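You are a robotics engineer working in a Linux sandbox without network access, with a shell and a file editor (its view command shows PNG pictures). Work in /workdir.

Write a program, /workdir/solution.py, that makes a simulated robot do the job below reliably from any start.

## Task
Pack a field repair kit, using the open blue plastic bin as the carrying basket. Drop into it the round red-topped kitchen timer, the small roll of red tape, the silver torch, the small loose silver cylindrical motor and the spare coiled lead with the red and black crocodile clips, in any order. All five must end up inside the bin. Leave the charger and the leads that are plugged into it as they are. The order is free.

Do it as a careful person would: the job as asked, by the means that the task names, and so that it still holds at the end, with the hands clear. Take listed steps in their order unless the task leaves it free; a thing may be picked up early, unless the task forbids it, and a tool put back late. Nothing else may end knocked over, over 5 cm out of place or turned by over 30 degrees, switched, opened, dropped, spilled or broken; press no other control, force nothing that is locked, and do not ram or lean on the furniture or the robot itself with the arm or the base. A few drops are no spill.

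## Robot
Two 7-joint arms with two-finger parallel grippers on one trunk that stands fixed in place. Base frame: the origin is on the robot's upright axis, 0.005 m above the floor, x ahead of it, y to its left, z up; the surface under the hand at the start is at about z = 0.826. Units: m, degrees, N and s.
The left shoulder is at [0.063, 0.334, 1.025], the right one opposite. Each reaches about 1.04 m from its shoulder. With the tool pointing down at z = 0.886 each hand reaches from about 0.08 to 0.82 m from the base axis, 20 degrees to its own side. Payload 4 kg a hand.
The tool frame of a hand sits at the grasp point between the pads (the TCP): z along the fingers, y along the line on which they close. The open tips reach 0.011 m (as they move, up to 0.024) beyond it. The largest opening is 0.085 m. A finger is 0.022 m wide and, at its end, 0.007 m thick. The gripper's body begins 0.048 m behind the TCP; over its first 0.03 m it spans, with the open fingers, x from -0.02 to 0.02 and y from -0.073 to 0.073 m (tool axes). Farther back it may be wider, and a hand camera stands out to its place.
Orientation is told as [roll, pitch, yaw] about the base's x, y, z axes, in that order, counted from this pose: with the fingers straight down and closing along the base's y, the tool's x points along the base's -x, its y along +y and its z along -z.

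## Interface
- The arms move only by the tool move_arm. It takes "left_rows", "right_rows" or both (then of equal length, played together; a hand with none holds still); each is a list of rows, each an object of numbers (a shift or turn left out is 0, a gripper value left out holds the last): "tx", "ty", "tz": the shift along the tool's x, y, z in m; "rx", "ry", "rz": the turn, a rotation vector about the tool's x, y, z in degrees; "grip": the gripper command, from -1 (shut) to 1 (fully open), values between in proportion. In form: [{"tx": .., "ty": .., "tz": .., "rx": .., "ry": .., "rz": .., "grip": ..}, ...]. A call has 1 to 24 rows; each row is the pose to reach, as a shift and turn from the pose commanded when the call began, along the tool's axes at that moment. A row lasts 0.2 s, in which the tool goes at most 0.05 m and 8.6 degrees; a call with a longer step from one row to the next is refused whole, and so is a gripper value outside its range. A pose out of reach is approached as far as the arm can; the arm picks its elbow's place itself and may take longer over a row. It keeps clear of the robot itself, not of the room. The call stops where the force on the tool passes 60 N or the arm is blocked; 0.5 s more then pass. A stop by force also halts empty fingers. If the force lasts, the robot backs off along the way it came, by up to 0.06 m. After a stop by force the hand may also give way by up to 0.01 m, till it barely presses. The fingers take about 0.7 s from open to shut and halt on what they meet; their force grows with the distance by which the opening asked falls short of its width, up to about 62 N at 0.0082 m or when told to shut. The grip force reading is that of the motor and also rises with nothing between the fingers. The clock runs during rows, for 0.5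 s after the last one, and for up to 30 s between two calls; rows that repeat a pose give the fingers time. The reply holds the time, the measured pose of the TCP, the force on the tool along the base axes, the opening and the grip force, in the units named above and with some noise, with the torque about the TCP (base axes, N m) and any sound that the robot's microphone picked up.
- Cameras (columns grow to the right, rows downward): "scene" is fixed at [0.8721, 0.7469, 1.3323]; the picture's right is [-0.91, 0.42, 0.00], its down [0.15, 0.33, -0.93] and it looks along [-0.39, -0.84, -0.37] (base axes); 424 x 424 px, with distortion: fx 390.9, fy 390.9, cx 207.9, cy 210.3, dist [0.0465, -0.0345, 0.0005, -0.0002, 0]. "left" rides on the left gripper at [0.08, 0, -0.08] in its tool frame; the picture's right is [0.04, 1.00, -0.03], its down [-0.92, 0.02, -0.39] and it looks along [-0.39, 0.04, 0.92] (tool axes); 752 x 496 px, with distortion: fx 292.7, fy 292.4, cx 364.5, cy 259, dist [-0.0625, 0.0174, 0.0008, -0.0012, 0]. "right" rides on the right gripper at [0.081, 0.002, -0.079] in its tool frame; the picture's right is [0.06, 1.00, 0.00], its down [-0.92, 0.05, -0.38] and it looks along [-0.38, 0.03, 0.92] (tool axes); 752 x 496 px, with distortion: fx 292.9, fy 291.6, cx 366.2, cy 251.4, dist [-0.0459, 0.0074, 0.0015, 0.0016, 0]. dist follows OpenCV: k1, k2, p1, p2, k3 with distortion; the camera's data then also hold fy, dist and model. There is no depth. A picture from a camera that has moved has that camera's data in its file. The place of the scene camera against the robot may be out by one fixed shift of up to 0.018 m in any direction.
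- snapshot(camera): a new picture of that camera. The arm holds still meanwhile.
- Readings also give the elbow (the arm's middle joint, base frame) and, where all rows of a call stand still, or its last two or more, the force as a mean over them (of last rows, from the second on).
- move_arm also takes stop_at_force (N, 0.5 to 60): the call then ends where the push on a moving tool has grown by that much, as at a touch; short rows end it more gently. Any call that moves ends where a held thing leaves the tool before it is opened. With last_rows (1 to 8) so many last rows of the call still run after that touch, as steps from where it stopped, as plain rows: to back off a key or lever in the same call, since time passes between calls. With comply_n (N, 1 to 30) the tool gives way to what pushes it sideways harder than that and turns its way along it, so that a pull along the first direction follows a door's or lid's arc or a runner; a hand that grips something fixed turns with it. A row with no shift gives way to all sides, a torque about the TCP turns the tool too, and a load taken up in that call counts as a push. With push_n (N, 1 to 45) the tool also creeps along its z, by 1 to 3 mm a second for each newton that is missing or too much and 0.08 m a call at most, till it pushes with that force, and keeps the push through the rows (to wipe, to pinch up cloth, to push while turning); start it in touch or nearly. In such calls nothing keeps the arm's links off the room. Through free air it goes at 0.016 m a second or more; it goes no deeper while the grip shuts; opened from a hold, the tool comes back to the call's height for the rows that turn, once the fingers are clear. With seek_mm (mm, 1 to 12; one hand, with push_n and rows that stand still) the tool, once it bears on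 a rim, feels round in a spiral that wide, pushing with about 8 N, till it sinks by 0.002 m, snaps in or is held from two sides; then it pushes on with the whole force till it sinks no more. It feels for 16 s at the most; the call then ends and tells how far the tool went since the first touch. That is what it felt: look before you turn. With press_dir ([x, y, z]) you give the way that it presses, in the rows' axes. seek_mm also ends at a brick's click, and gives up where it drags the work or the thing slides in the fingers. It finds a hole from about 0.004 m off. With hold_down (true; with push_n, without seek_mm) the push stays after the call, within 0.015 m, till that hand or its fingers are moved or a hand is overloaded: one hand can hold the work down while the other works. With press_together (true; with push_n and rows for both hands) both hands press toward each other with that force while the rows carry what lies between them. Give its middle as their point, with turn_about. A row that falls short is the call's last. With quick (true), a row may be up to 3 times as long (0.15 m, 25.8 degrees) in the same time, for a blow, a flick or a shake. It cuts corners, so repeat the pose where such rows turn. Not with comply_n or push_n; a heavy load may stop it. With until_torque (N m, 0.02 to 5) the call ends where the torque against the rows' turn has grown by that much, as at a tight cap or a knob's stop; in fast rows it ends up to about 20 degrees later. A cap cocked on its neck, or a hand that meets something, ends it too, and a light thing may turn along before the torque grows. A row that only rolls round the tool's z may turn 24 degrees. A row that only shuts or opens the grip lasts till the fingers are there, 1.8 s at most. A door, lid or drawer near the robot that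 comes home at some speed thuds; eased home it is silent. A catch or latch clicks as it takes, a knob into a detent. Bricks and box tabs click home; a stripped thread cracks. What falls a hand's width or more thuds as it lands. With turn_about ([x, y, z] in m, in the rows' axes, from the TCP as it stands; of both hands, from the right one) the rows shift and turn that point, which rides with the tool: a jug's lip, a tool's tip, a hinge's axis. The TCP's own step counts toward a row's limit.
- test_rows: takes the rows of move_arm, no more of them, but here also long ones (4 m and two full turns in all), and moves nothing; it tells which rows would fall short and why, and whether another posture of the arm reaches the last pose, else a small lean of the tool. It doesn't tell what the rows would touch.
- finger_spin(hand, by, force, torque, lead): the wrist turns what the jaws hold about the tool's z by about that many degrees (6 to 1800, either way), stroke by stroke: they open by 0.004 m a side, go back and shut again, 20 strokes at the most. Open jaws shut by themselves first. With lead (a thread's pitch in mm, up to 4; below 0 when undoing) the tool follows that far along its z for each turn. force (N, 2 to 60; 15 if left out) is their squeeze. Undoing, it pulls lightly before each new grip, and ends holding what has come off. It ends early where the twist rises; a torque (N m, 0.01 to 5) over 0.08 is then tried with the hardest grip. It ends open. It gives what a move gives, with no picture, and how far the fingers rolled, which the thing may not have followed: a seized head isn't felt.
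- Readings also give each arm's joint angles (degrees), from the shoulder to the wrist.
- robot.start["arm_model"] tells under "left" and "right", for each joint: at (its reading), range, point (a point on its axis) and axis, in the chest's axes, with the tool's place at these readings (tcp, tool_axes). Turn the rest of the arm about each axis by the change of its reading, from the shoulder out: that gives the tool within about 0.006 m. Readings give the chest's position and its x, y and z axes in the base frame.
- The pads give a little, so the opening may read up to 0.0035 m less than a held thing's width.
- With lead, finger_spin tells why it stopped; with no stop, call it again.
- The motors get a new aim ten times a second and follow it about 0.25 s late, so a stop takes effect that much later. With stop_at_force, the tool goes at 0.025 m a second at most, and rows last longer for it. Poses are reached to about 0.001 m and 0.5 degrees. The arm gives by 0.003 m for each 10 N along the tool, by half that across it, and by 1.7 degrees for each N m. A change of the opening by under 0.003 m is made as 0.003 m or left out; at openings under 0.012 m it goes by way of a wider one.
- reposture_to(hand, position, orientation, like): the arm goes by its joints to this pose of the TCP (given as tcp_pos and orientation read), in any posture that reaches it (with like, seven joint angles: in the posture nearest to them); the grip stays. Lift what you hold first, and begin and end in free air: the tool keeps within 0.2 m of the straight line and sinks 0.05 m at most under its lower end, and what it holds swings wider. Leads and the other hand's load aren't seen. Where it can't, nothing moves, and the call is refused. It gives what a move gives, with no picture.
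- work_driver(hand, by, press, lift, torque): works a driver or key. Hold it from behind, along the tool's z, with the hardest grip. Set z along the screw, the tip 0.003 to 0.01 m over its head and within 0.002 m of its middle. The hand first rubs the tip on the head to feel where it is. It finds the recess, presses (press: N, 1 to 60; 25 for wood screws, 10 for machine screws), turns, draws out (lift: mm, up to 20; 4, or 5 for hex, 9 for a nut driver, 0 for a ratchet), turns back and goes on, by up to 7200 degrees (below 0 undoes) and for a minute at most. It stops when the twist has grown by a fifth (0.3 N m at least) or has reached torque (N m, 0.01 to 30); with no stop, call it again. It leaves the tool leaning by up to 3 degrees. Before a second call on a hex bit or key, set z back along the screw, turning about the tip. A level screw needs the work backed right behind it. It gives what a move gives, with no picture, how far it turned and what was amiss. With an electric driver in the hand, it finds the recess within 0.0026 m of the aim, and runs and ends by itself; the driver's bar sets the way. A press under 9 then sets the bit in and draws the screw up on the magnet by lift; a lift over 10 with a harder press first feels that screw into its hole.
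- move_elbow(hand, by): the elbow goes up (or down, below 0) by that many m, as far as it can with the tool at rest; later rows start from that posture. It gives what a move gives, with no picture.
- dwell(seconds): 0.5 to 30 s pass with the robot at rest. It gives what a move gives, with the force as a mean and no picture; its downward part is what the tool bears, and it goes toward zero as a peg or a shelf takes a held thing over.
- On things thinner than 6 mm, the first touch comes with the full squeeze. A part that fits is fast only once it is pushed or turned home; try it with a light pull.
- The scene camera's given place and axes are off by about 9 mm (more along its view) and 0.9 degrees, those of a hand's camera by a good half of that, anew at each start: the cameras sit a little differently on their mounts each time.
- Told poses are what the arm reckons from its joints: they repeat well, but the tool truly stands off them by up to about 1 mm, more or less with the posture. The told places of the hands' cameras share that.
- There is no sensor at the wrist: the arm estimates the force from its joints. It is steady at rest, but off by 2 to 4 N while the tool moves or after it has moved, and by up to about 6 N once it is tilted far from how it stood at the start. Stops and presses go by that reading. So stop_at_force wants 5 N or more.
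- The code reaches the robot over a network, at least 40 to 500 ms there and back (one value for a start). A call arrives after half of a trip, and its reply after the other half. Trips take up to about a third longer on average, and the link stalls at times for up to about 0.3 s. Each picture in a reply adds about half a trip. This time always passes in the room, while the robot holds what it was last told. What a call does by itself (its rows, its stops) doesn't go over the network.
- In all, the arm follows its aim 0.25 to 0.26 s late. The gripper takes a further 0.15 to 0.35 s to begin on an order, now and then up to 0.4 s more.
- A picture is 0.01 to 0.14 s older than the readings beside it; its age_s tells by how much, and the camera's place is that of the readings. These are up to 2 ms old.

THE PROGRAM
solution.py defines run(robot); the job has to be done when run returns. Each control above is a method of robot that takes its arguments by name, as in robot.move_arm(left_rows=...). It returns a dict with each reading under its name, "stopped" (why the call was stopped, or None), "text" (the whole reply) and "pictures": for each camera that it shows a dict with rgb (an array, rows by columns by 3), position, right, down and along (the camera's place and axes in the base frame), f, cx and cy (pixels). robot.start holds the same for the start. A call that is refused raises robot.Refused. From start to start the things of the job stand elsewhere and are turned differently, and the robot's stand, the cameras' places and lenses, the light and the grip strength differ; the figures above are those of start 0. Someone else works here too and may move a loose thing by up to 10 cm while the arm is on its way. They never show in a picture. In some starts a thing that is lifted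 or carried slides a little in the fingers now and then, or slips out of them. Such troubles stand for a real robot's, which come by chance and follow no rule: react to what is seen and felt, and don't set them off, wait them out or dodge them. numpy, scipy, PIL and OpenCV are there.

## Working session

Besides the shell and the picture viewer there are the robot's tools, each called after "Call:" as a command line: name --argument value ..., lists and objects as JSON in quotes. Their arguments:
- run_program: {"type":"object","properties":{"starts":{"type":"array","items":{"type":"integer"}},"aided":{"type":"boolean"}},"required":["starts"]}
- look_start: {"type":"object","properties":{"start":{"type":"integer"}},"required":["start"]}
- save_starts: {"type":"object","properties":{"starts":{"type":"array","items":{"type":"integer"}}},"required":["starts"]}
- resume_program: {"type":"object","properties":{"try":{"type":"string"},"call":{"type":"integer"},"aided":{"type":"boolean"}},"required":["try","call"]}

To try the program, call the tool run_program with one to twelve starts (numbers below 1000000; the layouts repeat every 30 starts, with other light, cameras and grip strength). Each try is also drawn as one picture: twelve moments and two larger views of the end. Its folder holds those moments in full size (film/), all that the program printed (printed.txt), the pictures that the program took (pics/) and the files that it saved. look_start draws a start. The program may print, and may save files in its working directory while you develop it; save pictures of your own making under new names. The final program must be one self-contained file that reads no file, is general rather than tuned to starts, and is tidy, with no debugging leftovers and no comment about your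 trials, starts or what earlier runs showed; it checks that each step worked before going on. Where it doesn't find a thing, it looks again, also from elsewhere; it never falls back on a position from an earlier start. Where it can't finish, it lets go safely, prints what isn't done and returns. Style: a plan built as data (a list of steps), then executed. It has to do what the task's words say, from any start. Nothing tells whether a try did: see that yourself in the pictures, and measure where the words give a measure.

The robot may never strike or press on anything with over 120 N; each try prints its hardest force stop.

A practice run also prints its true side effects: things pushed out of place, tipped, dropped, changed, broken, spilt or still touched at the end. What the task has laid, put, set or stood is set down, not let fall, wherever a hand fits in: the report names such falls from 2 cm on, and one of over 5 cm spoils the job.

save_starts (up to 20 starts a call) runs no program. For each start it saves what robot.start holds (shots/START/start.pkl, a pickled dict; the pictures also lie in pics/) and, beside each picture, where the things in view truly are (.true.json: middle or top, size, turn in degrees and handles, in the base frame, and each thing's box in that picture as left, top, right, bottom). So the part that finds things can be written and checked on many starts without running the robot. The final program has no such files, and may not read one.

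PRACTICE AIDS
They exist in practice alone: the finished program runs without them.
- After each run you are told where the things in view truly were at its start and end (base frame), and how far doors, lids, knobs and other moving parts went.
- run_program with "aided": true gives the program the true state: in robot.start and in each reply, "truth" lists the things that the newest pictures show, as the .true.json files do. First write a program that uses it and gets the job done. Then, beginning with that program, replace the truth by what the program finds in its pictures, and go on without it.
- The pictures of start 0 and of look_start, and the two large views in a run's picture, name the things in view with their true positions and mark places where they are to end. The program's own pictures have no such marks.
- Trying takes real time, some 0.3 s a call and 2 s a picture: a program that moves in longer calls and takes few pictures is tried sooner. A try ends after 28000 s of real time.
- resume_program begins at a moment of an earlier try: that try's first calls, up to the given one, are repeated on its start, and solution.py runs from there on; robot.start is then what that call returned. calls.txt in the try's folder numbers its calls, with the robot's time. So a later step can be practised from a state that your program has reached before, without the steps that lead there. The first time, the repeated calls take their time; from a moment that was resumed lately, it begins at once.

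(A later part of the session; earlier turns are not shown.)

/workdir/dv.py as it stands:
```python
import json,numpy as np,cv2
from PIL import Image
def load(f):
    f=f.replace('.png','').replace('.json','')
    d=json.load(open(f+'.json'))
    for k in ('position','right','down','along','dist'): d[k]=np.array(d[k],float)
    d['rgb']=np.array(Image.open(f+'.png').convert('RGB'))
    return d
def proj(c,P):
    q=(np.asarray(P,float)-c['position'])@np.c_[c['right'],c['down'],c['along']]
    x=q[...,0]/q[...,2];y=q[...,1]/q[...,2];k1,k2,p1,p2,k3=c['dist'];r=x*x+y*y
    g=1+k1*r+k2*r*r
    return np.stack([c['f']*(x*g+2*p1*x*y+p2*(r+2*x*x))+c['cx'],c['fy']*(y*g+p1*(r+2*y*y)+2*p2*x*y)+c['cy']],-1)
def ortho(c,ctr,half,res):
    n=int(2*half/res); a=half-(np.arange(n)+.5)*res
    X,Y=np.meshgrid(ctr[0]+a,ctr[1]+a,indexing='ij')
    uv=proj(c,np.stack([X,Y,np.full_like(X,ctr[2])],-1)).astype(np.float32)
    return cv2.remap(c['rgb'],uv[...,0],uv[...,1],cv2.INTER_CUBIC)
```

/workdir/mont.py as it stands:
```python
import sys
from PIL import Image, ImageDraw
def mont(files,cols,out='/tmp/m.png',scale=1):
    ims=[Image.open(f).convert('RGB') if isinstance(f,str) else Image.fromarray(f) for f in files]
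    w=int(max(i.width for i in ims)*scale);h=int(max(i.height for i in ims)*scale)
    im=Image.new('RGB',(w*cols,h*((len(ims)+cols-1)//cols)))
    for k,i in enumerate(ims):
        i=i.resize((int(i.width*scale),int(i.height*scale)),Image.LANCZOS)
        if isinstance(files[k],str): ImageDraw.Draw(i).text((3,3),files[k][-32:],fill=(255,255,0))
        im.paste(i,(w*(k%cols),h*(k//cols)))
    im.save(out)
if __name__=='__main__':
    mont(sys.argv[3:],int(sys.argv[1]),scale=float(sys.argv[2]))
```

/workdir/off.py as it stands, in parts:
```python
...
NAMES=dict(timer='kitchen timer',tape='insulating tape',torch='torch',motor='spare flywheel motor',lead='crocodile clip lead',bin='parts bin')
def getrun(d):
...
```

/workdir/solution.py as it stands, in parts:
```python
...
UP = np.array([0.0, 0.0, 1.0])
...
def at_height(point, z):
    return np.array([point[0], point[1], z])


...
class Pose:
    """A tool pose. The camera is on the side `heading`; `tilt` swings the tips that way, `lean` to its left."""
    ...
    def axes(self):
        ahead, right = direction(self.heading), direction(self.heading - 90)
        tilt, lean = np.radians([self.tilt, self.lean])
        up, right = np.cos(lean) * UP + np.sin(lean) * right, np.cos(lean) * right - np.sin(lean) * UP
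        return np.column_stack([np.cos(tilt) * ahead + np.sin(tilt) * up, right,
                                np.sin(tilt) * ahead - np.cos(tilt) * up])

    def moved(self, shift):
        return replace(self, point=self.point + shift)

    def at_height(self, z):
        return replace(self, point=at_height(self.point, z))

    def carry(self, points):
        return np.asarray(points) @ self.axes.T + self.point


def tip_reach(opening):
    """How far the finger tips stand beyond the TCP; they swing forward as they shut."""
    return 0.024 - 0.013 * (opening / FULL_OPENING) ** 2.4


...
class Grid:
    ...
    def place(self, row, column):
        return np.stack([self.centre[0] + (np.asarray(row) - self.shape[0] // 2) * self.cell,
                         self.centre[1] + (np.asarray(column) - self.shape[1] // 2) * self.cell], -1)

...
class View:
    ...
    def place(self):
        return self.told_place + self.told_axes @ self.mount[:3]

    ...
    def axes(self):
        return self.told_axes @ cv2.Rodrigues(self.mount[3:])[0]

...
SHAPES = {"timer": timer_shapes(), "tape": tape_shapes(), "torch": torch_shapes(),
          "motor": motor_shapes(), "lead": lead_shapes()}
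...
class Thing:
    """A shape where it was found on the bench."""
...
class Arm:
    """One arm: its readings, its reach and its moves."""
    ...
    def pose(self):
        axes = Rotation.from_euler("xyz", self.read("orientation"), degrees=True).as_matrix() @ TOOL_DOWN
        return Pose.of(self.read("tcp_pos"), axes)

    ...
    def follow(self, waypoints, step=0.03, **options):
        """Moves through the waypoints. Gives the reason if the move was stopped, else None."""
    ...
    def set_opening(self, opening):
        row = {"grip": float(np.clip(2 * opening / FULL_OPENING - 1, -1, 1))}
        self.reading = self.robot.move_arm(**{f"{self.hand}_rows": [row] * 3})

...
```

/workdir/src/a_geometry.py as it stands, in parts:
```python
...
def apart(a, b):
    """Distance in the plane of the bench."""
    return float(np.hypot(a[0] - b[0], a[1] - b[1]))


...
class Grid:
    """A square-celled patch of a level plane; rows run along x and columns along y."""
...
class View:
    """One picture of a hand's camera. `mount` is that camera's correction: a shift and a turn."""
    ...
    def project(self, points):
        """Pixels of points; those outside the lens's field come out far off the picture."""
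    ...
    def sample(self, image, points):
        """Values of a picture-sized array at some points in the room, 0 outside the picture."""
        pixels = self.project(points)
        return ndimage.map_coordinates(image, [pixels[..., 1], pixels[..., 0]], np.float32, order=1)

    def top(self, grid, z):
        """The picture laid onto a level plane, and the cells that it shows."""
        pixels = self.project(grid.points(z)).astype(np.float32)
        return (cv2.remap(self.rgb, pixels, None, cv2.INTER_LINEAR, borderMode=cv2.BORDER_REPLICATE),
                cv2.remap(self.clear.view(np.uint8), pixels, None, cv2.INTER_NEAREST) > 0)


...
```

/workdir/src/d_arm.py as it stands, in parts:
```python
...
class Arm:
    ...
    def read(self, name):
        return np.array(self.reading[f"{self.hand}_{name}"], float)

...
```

Call:
resume_program --try "008_start4" --call 130

```text
start 4: the program ran to its end; ended at 342 s after 13 calls; force stops 0; side effects: none; picture: runs/009_start4/film.png
truly, at the start (base frame, m): crocodile clip lead middle [0.765, -0.183, 0.765], turned -96.0 degrees; parts bin middle [0.359, -0.18, 0.811], turned 175.0 degrees; torch middle [0.434, 0.025, 0.776], turned -115.0 degrees; kitchen timer middle [0.61, -0.052, 0.775], turned -126.0 degrees; insulating tape middle [0.542, -0.449, 0.767], turned 26.0 degrees; spare flywheel motor middle [0.688, -0.282, 0.766], turned 47.0 degrees; timer dial middle [0.61, -0.052, 0.803], turned to 0.0 degrees (shut 0.0, open 355.0); charge current dial middle [0.686, -0.088, 0.788], turned to 50.0 degrees (shut 0.0, open 250.0); yellow pack main plug middle [0.659, 0.069, 0.762], turned 65.0 degrees; yellow pack black wire middle [0.705, 0.039, 0.764]; balance charger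 middle [0.703, -0.091, 0.772], turned -99.0 degrees; yellow pack red wire middle [0.708, 0.041, 0.764]; yellow pack black balance wire middle [0.714, 0.032, 0.76]; yellow pack yellow balance wire middle [0.715, 0.033, 0.76]; yellow pack white balance wire middle [0.717, 0.033, 0.76]; yellow pack red balance wire middle [0.719, 0.033, 0.76]
truly, at the end (base frame, m): crocodile clip lead middle [0.765, -0.183, 0.765], turned -96.0 degrees; parts bin middle [0.356, -0.177, 0.811], turned 175.0 degrees; torch middle [0.38, -0.165, 0.78], turned -116.0 degrees; kitchen timer middle [0.359, -0.108, 0.775], turned -113.0 degrees; insulating tape middle [0.386, -0.255, 0.787], turned 99.0 degrees; spare flywheel motor middle [0.688, -0.282, 0.766], turned 47.0 degrees; red charge wire middle [0.724, -0.179, 0.763]; black charge wire middle [0.724, -0.176, 0.761]; red crocodile clip middle [0.782, -0.171, 0.767], turned to -0.0 degrees (shut 0.0, open 16.0); black crocodile clip middle [0.785, -0.179, 0.765], turned to -0.0 degrees (shut 0.0, open 16.0); charge lead connector middle [0.684, -0.203, 0.763], turned -96.0 degrees; red banana plug middle [0.725, -0.131, 0.771], turned -9.0 degrees; black banana plug middle [0.712, -0.129, 0.771], turned -9.0 degrees; charge current dial middle [0.686, -0.088, 0.788], turned to 50.0 degrees (shut 0.0, open 250.0); barrel plug middle [0.763, -0.088, 0.771], turned 81.0 degrees; balance charger middle [0.703, -0.091, 0.772], turned -99.0 degrees
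truly, parts that move: timer dial turns from 0 (shut) to 355 (open) degrees: 0 at the start, 0 to 0.4 on the way, 0.4 at the end; charge current dial turns from 0 (shut) to 250 (open) degrees: 50 at the start, 50 to 50 on the way, 50 at the end; left flywheel turns from 0 (shut) to 360 (open) degrees: 0 at the start, 0 to 0 on the way, 0 at the end; magazine follower slides from 0 (shut) to 62 (open) mm: -0 at the start, -0 to -0 on the way, -0 at the end; upper feed lip turns from 0 (shut) to 10 (open) degrees: -0 at the start, -0 to -0 on the way, -0 at the end; rev button slides from 0 (shut) to 1 (open) mm: -0 at the start, -0 to -0 on the way, -0 at the end; right flywheel turns from 0 (shut) to 360 (open) degrees: 0 at the start, 0 to 0 on the way, 0 at the end; cell button slides from 0 (shut) to 1 (open) mm: -0 at the start, -0 to -0 on the way, -0 at the end
True None
True the arm fell short
False the arm fell short
False the arm fell short
True the arm fell short
True the arm fell short
```

```bash
cd /workdir && cat > t8.py <<'E'
exec(open('off.py').read())
o=[]
for f in sorted(glob.glob('runs/009_start4/pics/*right.png'))[-6:]:
    v=View(load(f),np.zeros(6));c=v.project(np.array([.765,-.183,.765])).astype(int);print(f,v.place,c)
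    o.append(np.pad(v.rgb,((200,200),(200,200),(0,0)))[c[1]+80:c[1]+320,c[0]+80:c[0]+320])
mont([i for i in o if i.shape==(240,240,3)],3,scale=2.2)
E
python t8.py
```

```text
runs/009_start4/pics/163_right.png [ 0.8031 -0.152   0.9003] [379 212]
runs/009_start4/pics/165_right.png [ 0.8027 -0.1538  0.9423] [377 188]
runs/009_start4/pics/167_right.png [ 0.8023 -0.1543  0.9546] [376 184]
runs/009_start4/pics/169_right.png [ 0.8014 -0.156   0.9641] [375 178]
runs/009_start4/pics/171_right.png [ 0.8011 -0.1586  0.9743] [374 175]
runs/009_start4/pics/173_right.png [ 0.8009 -0.159   0.9819] [374 172]
```

View /tmp/m.png

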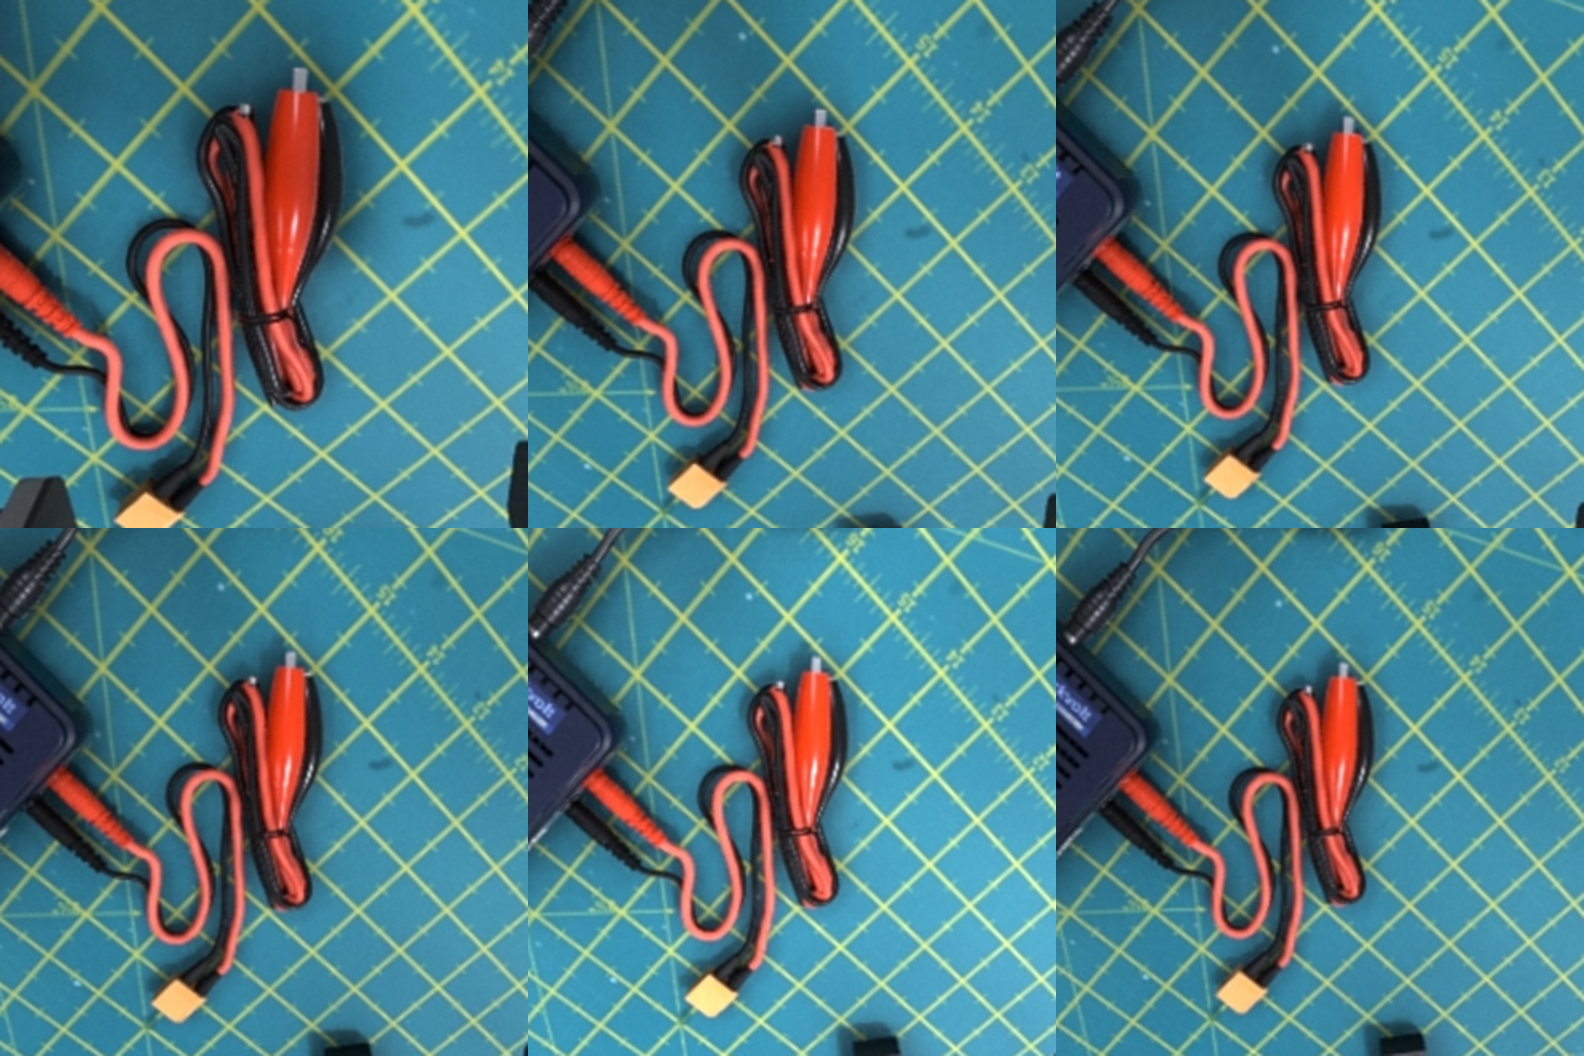

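```bash
cd /workdir && cat src/[a-e]_*.py > solution.py; cat >> solution.py <<'E'
def run(robot):
    a=Arm(robot,'right');z=.837
    def truth():
        return [t for t in robot.snapshot(camera='right')['truth'] if t['name']=='crocodile clip lead'][0]
    for o,t in((.035,30),(.057,30),(.035,45),(.02,30)):
        a.set_opening(o)
        p=Pose(np.array([.84,-.235,z+.04]),20,t);a.follow([p])
        zs=[]
        for h in np.arange(.0265,.019,-.001):
            a.follow([p.at_height(z+h)]);zs.append((round((a.pose.point[2]-z)*1000,1),round(a.read('force')[2])))
            if a.read('force')[2]>10:break
        print(o,t,'model %.1f'%(1000*(tip_reach(o)*np.cos(np.radians(t))+.011*np.sin(np.radians(t)))),[(float(a),b) for a,b in zs]);a.follow([p])
    a.follow([Pose(np.array([.84,-.15,z+.06]),40,30)])
    for x,tip,tilt,soft in((.02,.002,30,1),(.02,0,30,1),(.026,0,30,1),(.02,0,30,0),(.026,0,30,0),(.03,0,30,0),(.026,0,45,0),(.032,0,45,0),(.02,0,45,0),(.026,.002,30,0),(.014,0,30,0)):
        t=truth();th=Thing(SHAPES['lead'][0],at_height(t['centre'],z),t['yaw']+138.5,1.0,1)
        p=Pose(np.zeros(3),th.angle,tilt);w=.035
        tips=p.carry([[s*.011,0,tip_reach(w)] for s in(1,-1)])
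        p=p.moved(at_height(th.place([x,.002]),z+tip)-at_height((tip_reach(w)-.009)*p.axes[:,2],tips[:,2].min()))
        a.set_opening(.05);a.follow([p.moved(.03*UP)]);a.follow([p],step=.01)
        s='x%.3f tip%.3f t%d '%(x,tip,tilt)
        for o in([.031,.0] if soft else [0]):
            a.set_opening(o);s+=' | o%.4f g%.0f dz%.1f'%(a.opening,a.read('gripper_force'),(a.pose.point[2]-p.point[2])*1000)
        a.follow([p.moved(.01*UP)]);t2=truth();print(s,'lift',round(t2['centre'][2]-t['centre'][2],3),'dyaw',t2['yaw']-t['yaw'],'tilt',t2['tilt'])
        a.follow([p.moved(.002*UP)],stop_at_force=8);a.set_opening(.05);a.follow([p.moved(.03*UP)])
E
```

```text
(no output)
```

Call:
resume_program --try "008_start7" --call 104 --aided true

```text
start 7: the program ran to its end; ended at 510 s after 155 calls; force stops 1, the hardest at 60 N; side effects: the hand isn't clear of clip lead; picture: runs/010_start7/film.png
truly, at the start (base frame, m): crocodile clip lead middle [0.842, -0.148, 0.844], turned -95.0 degrees; parts bin middle [0.417, -0.109, 0.9], turned -166.0 degrees; torch middle [0.524, 0.283, 0.856], turned 93.0 degrees; kitchen timer middle [0.653, 0.021, 0.855], turned 113.0 degrees; insulating tape middle [0.576, -0.34, 0.847], turned -45.0 degrees; spare flywheel motor middle [0.754, -0.225, 0.844], turned -65.0 degrees; timer dial middle [0.653, 0.021, 0.886], turned to 0.0 degrees (shut 0.0, open 355.0); dart magazine middle [0.703, -0.35, 0.848], turned -100.0 degrees
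truly, at the end (base frame, m): crocodile clip lead middle [0.863, -0.156, 0.844], turned -138.0 degrees; parts bin middle [0.417, -0.109, 0.9], turned -166.0 degrees; torch middle [0.463, -0.074, 0.86], turned 106.0 degrees; kitchen timer middle [0.379, -0.083, 0.856], turned -20.0 degrees; insulating tape middle [0.396, -0.167, 0.848], turned 79.0 degrees; spare flywheel motor middle [0.754, -0.225, 0.844], turned -65.0 degrees; red crocodile clip middle [0.886, -0.159, 0.847], turned to -0.0 degrees (shut 0.0, open 16.0); black crocodile clip middle [0.882, -0.167, 0.844], turned to -0.0 degrees (shut 0.0, open 16.0); black charge wire middle [0.8, -0.137, 0.84]; red charge wire middle [0.793, -0.142, 0.842]; red banana plug middle [0.796, -0.092, 0.85], turned -8.0 degrees; green craft mat middle [0.887, -0.079, 0.835], turned -95.0 degrees; ferrite bead middle [0.918, -0.083, 0.845], turned 40.0 degrees; black banana plug middle [0.783, -0.09, 0.85], turned -8.0 degrees; barrel plug cord middle [0.883, -0.053, 0.848]; charge lead connector middle [0.752, -0.171, 0.841], turned -91.0 degrees
truly, parts that move: timer dial turns from 0 (shut) to 355 (open) degrees: 0 at the start, 0 to 0.2 on the way, 0.2 at the end; rev button slides from 0 (shut) to 2 (open) mm: -0 at the start, -0 to -0 on the way, -0 at the end; left flywheel turns from 0 (shut) to 360 (open) degrees: 0 at the start, 0 to 0 on the way, 0 at the end; right flywheel turns from 0 (shut) to 360 (open) degrees: 0 at the start, 0 to 0 on the way, 0 at the end; cell button slides from 0 (shut) to 2 (open) mm: -0 at the start, -0 to -0 on the way, -0 at the end; charge current dial turns from 0 (shut) to 250 (open) degrees: 50 at the start, 50 to 50 on the way, 50 at the end; upper feed lip turns from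 0 (shut) to 10 (open) degrees: -0 at the start, -0 to -0 on the way, -0 at the end; red crocodile clip turns from 0 (shut) to 16 (open) degrees: -0 at the start, -0 to 8.9 on the way, -0 at the end
0.035 30 model 24.9 [(26.7, 1), (24.7, 2), (25.1, 3), (24.3, 3), (24.3, 6), (24.3, 8), (24.3, 13)]
0.057 30 model 22.0 [(26.6, 3), (26.0, 1), (23.8, 3), (24.0, 3), (22.8, 2), (21.3, 3), (21.4, 3), (21.4, 5)]
0.035 45 model 23.7 [(26.5, 2), (25.3, 2), (24.4, 3), (23.6, 1), (23.0, 2), (22.8, 4), (22.8, 7), (22.8, 10)]
0.02 30 model 25.9 [(26.4, 4), (25.6, 3), (25.5, 3), (25.4, 5), (25.4, 7), (25.4, 12)]
x0.020 tip0.002 t30  | o0.0338 g27 dz2.3 | o0.0338 g66 dz2.4 lift 0.006 dyaw -4.0 tilt 4
x0.020 tip0.000 t30  | o0.0346 g26 dz2.9 | o0.0346 g66 dz3.0 lift 0.004 dyaw -3.0 tilt 4
x0.026 tip0.000 t30  | o0.0365 g40 dz-0.5 | o0.0365 g67 dz-0.5 lift 0.011 dyaw -1.0 tilt 3
x0.020 tip0.000 t30  | o0.0350 g67 dz2.2 lift 0.006 dyaw -3.0 tilt 5
x0.026 tip0.000 t30  | o0.0365 g69 dz0.5 lift 0.009 dyaw -1.0 tilt 0
x0.030 tip0.000 t30  | o0.0365 g66 dz-0.1 lift 0.01 dyaw 0.0 tilt 3
x0.026 tip0.000 t45  | o0.0365 g66 dz-0.4 lift 0.01 dyaw 0.0 tilt 0
x0.032 tip0.000 t45  | o0.0357 g69 dz0.9 lift 0.009 dyaw -1.0 tilt 3
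x0.020 tip0.000 t45  | o0.0357 g67 dz-0.3 lift 0.01 dyaw -3.0 tilt 1
x0.026 tip0.002 t30  | o0.0000 g56 dz9.6 lift 0.0 dyaw -9.0 tilt 2
x0.014 tip0.000 t30  | o0.0213 g68 dz8.8 lift 0.004 dyaw -13.0 tilt 26
```

```bash
cd /workdir && ls runs/010_start7; grep -n -i 'stop\|force' runs/010_start7/calls.txt | cut -c1-260 | tail -12; sed -n 103,108p runs/010_start7/calls.txt | cut -c1-200; wc -l runs/010_start7/calls.txt; f(){ awk -v a="$2" -v b="$3" '$0~a&&!d{p=1} p&&$0~b{p=0;d=1} p' runs/008_start$1/log.txt | sed 's/<pack//;s/<locate//' | cut -c1-150; echo; }; f 2 'torch:deliver' 'plan_grasp'; f 2 'timer:deliver' 'plan_grasp'
```

```text
calls.txt
film
film.png
pics
printed.txt
solution.py
103 270.1 s snapshot
104 275.1 s move_arm
105 277.4 s move_arm
106 279.8 s move_arm
107 281.4 s move_arm
108 282.8 s move_arm
259 runs/010_start7/calls.txt
 53 move left torch:deliver t124 p[0.441, 0.191, 0.875] o0.0308 g56 F[-2.4, -2.5, -2.6] 
        ~ torch [0.441, 0.196, 0.869] yaw-87.0 tilt0
 54 snap left torch:deliver
    # plan_release ([0.379, -0.22, 0.889] h-85 t0 l0)
 55 move left torch:travel<deliver t130 p[0.378, -0.221, 1.011] o0.0308 g56 F[-2.5, -1.3, -0.6] 
        ~ torch [0.379, -0.215, 1.005] yaw-85.0 tilt10
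 56 snap left torch:deliver
    # fit_rim ([0.376, -0.198, 0.825] a-84.3 0.248 0.144 0.121)[13 14  3  0]
 57 move left torch:deliver t136 p[0.379, -0.22, 0.889] o0.0308 g56 F[-3.3, -0.6, -2.1] 
        ~ torch [0.379, -0.214, 0.884] yaw-85.0 tilt10
 58 move left torch:deliver t138 p[0.379, -0.22, 0.889] o0.0423 g0 F[-3.5, -0.8, 0.2] 
        ~ torch [0.38, -0.211, 0.849] yaw-86.0 tilt0
 59 move left torch:deliver t141 p[0.379, -0.22, 1.011] o0.0423 g0 F[-1.9, -1.2, 2.1] 
 60 move left torch:deliver t142 p[0.379, -0.22, 1.011] o0.0851 g0 F[-1.9, -1.2, 2.2] 
 61 move left torch:travel<look_at<deliver t145 p[0.346, -0.146, 1.09] o0.0851 g0 F[-1.4, -2.6, -1.0] 
 62 snap left torch:look_at<deliver
    # find_bin ([0.377, -0.197, 0.825] a-84.6 0.248 0.144 0.121)

 83 move left timer:deliver t178 p[0.641, 0.125, 0.886] o0.0637 g55 F[-1.8, -1.5, -1.6] 
        ~ kitchen timer [0.642, 0.126, 0.868] yaw120.0 tilt0
 84 snap left timer:deliver
    # plan_release ([0.36, -0.271, 0.914] h5 t10 l0)
 85 move left timer:travel<deliver t184 p[0.359, -0.27, 1.008] o0.0637 g56 F[-2.3, 0.1, -2.2] 
        ~ kitchen timer [0.361, -0.269, 0.989] yaw137.0 tilt0
 86 snap left timer:deliver
    # fit_rim ([0.377, -0.197, 0.825] a-84.8 0.248 0.144 0.121)[24  0 17 21]
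 87 move left timer:deliver t188 p[0.36, -0.271, 0.914] o0.0637 g55 F[-1.5, -2.4, -3.7] 
        ~ kitchen timer [0.362, -0.27, 0.895] yaw137.0 tilt0
 88 move left timer:deliver t190 p[0.36, -0.271, 0.914] o0.0763 g0 F[-1.7, -2.6, -1.8] 
        ~ parts bin [0.373, -0.196, 0.884] yaw4.0 tilt0
        ~ torch [0.389, -0.21, 0.848] yaw-71.0 tilt0
        ~ kitchen timer [0.358, -0.284, 0.857] yaw94.0 tilt90
 89 move left timer:deliver t192 p[0.36, -0.272, 1.007] o0.0763 g0 F[-2.2, -0.3, 0.1] 
 90 move left timer:deliver t194 p[0.36, -0.272, 1.007] o0.0851 g0 F[-2.2, -0.2, 0.1] 
 91 move left timer:travel<look_at<deliver t197 p[0.346, -0.146, 1.09] o0.0851 g0 F[-1.2, -1.9, -1.6] 
 92 snap left timer:look_at<deliver
    # find_bin ([0.372, -0.198, 0.825] a-86.2 0.248 0.144 0.121)
```

```bash
cd /workdir && cat > t8.py <<'E'
exec(open('off.py').read())
o=[]
for d in sorted(glob.glob('runs/00[78]_*')):
    V,T=getrun(d);z=V[19].T['kitchen timer']['foot_top_z'][0];c=np.array(V[19].T[NAMES['motor']]['centre'])
    S=sorted(V[:20],key=lambda v:apart(v.place,c)+(v.sample(v.clear,c[None])[0]<.5))[:2]
    row=[]
    for v in S+[v for v in V if v.tag.startswith('motor:look_at<locate')][:1]+[v for v in V if v.tag.startswith('motor:grip')][:1]:
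        row.append(v.top(Grid(c,(.04,.04),.0004),z+.016)[0][::-1,::-1])
    o.append(np.vstack(row))
mont(o,8)
o=[]
for s in range(20):
    o.append(np.array(load(f'shots/{s}/pics/000_scene.png')['rgb']))
mont(o,7,'/tmp/m1.png',.54)
E
python t8.py; python mont.py 1 1 /tmp/m.png /tmp/m1.png; grep -A1 'snap.*motor:grip' runs/00[78]*/log.txt | grep fine
```

```text
runs/007_start0/log.txt-    # fine_fit ([0.738, -0.203] a67 s1.05 f0.84)
runs/007_start1/log.txt-    # fine_fit ([0.589, -0.124] a-174 s0.99 f0.90)
runs/008_start2/log.txt-    # fine_fit ([0.701, -0.291] a76 s0.96 f0.88)
runs/008_start3/log.txt-    # fine_fit ([0.76, -0.108] a-76 s0.93 f0.91)
runs/008_start4/log.txt-    # fine_fit ([0.693, -0.28] a47 s0.89 f0.88)
runs/008_start5/log.txt-    # fine_fit ([0.626, -0.157] a57 s0.97 f0.89)
runs/008_start6/log.txt-    # fine_fit ([0.584, -0.043] a-8 s1.05 f0.82)
runs/008_start7/log.txt-    # fine_fit ([0.755, -0.228] a-64 s0.90 f0.92)
```

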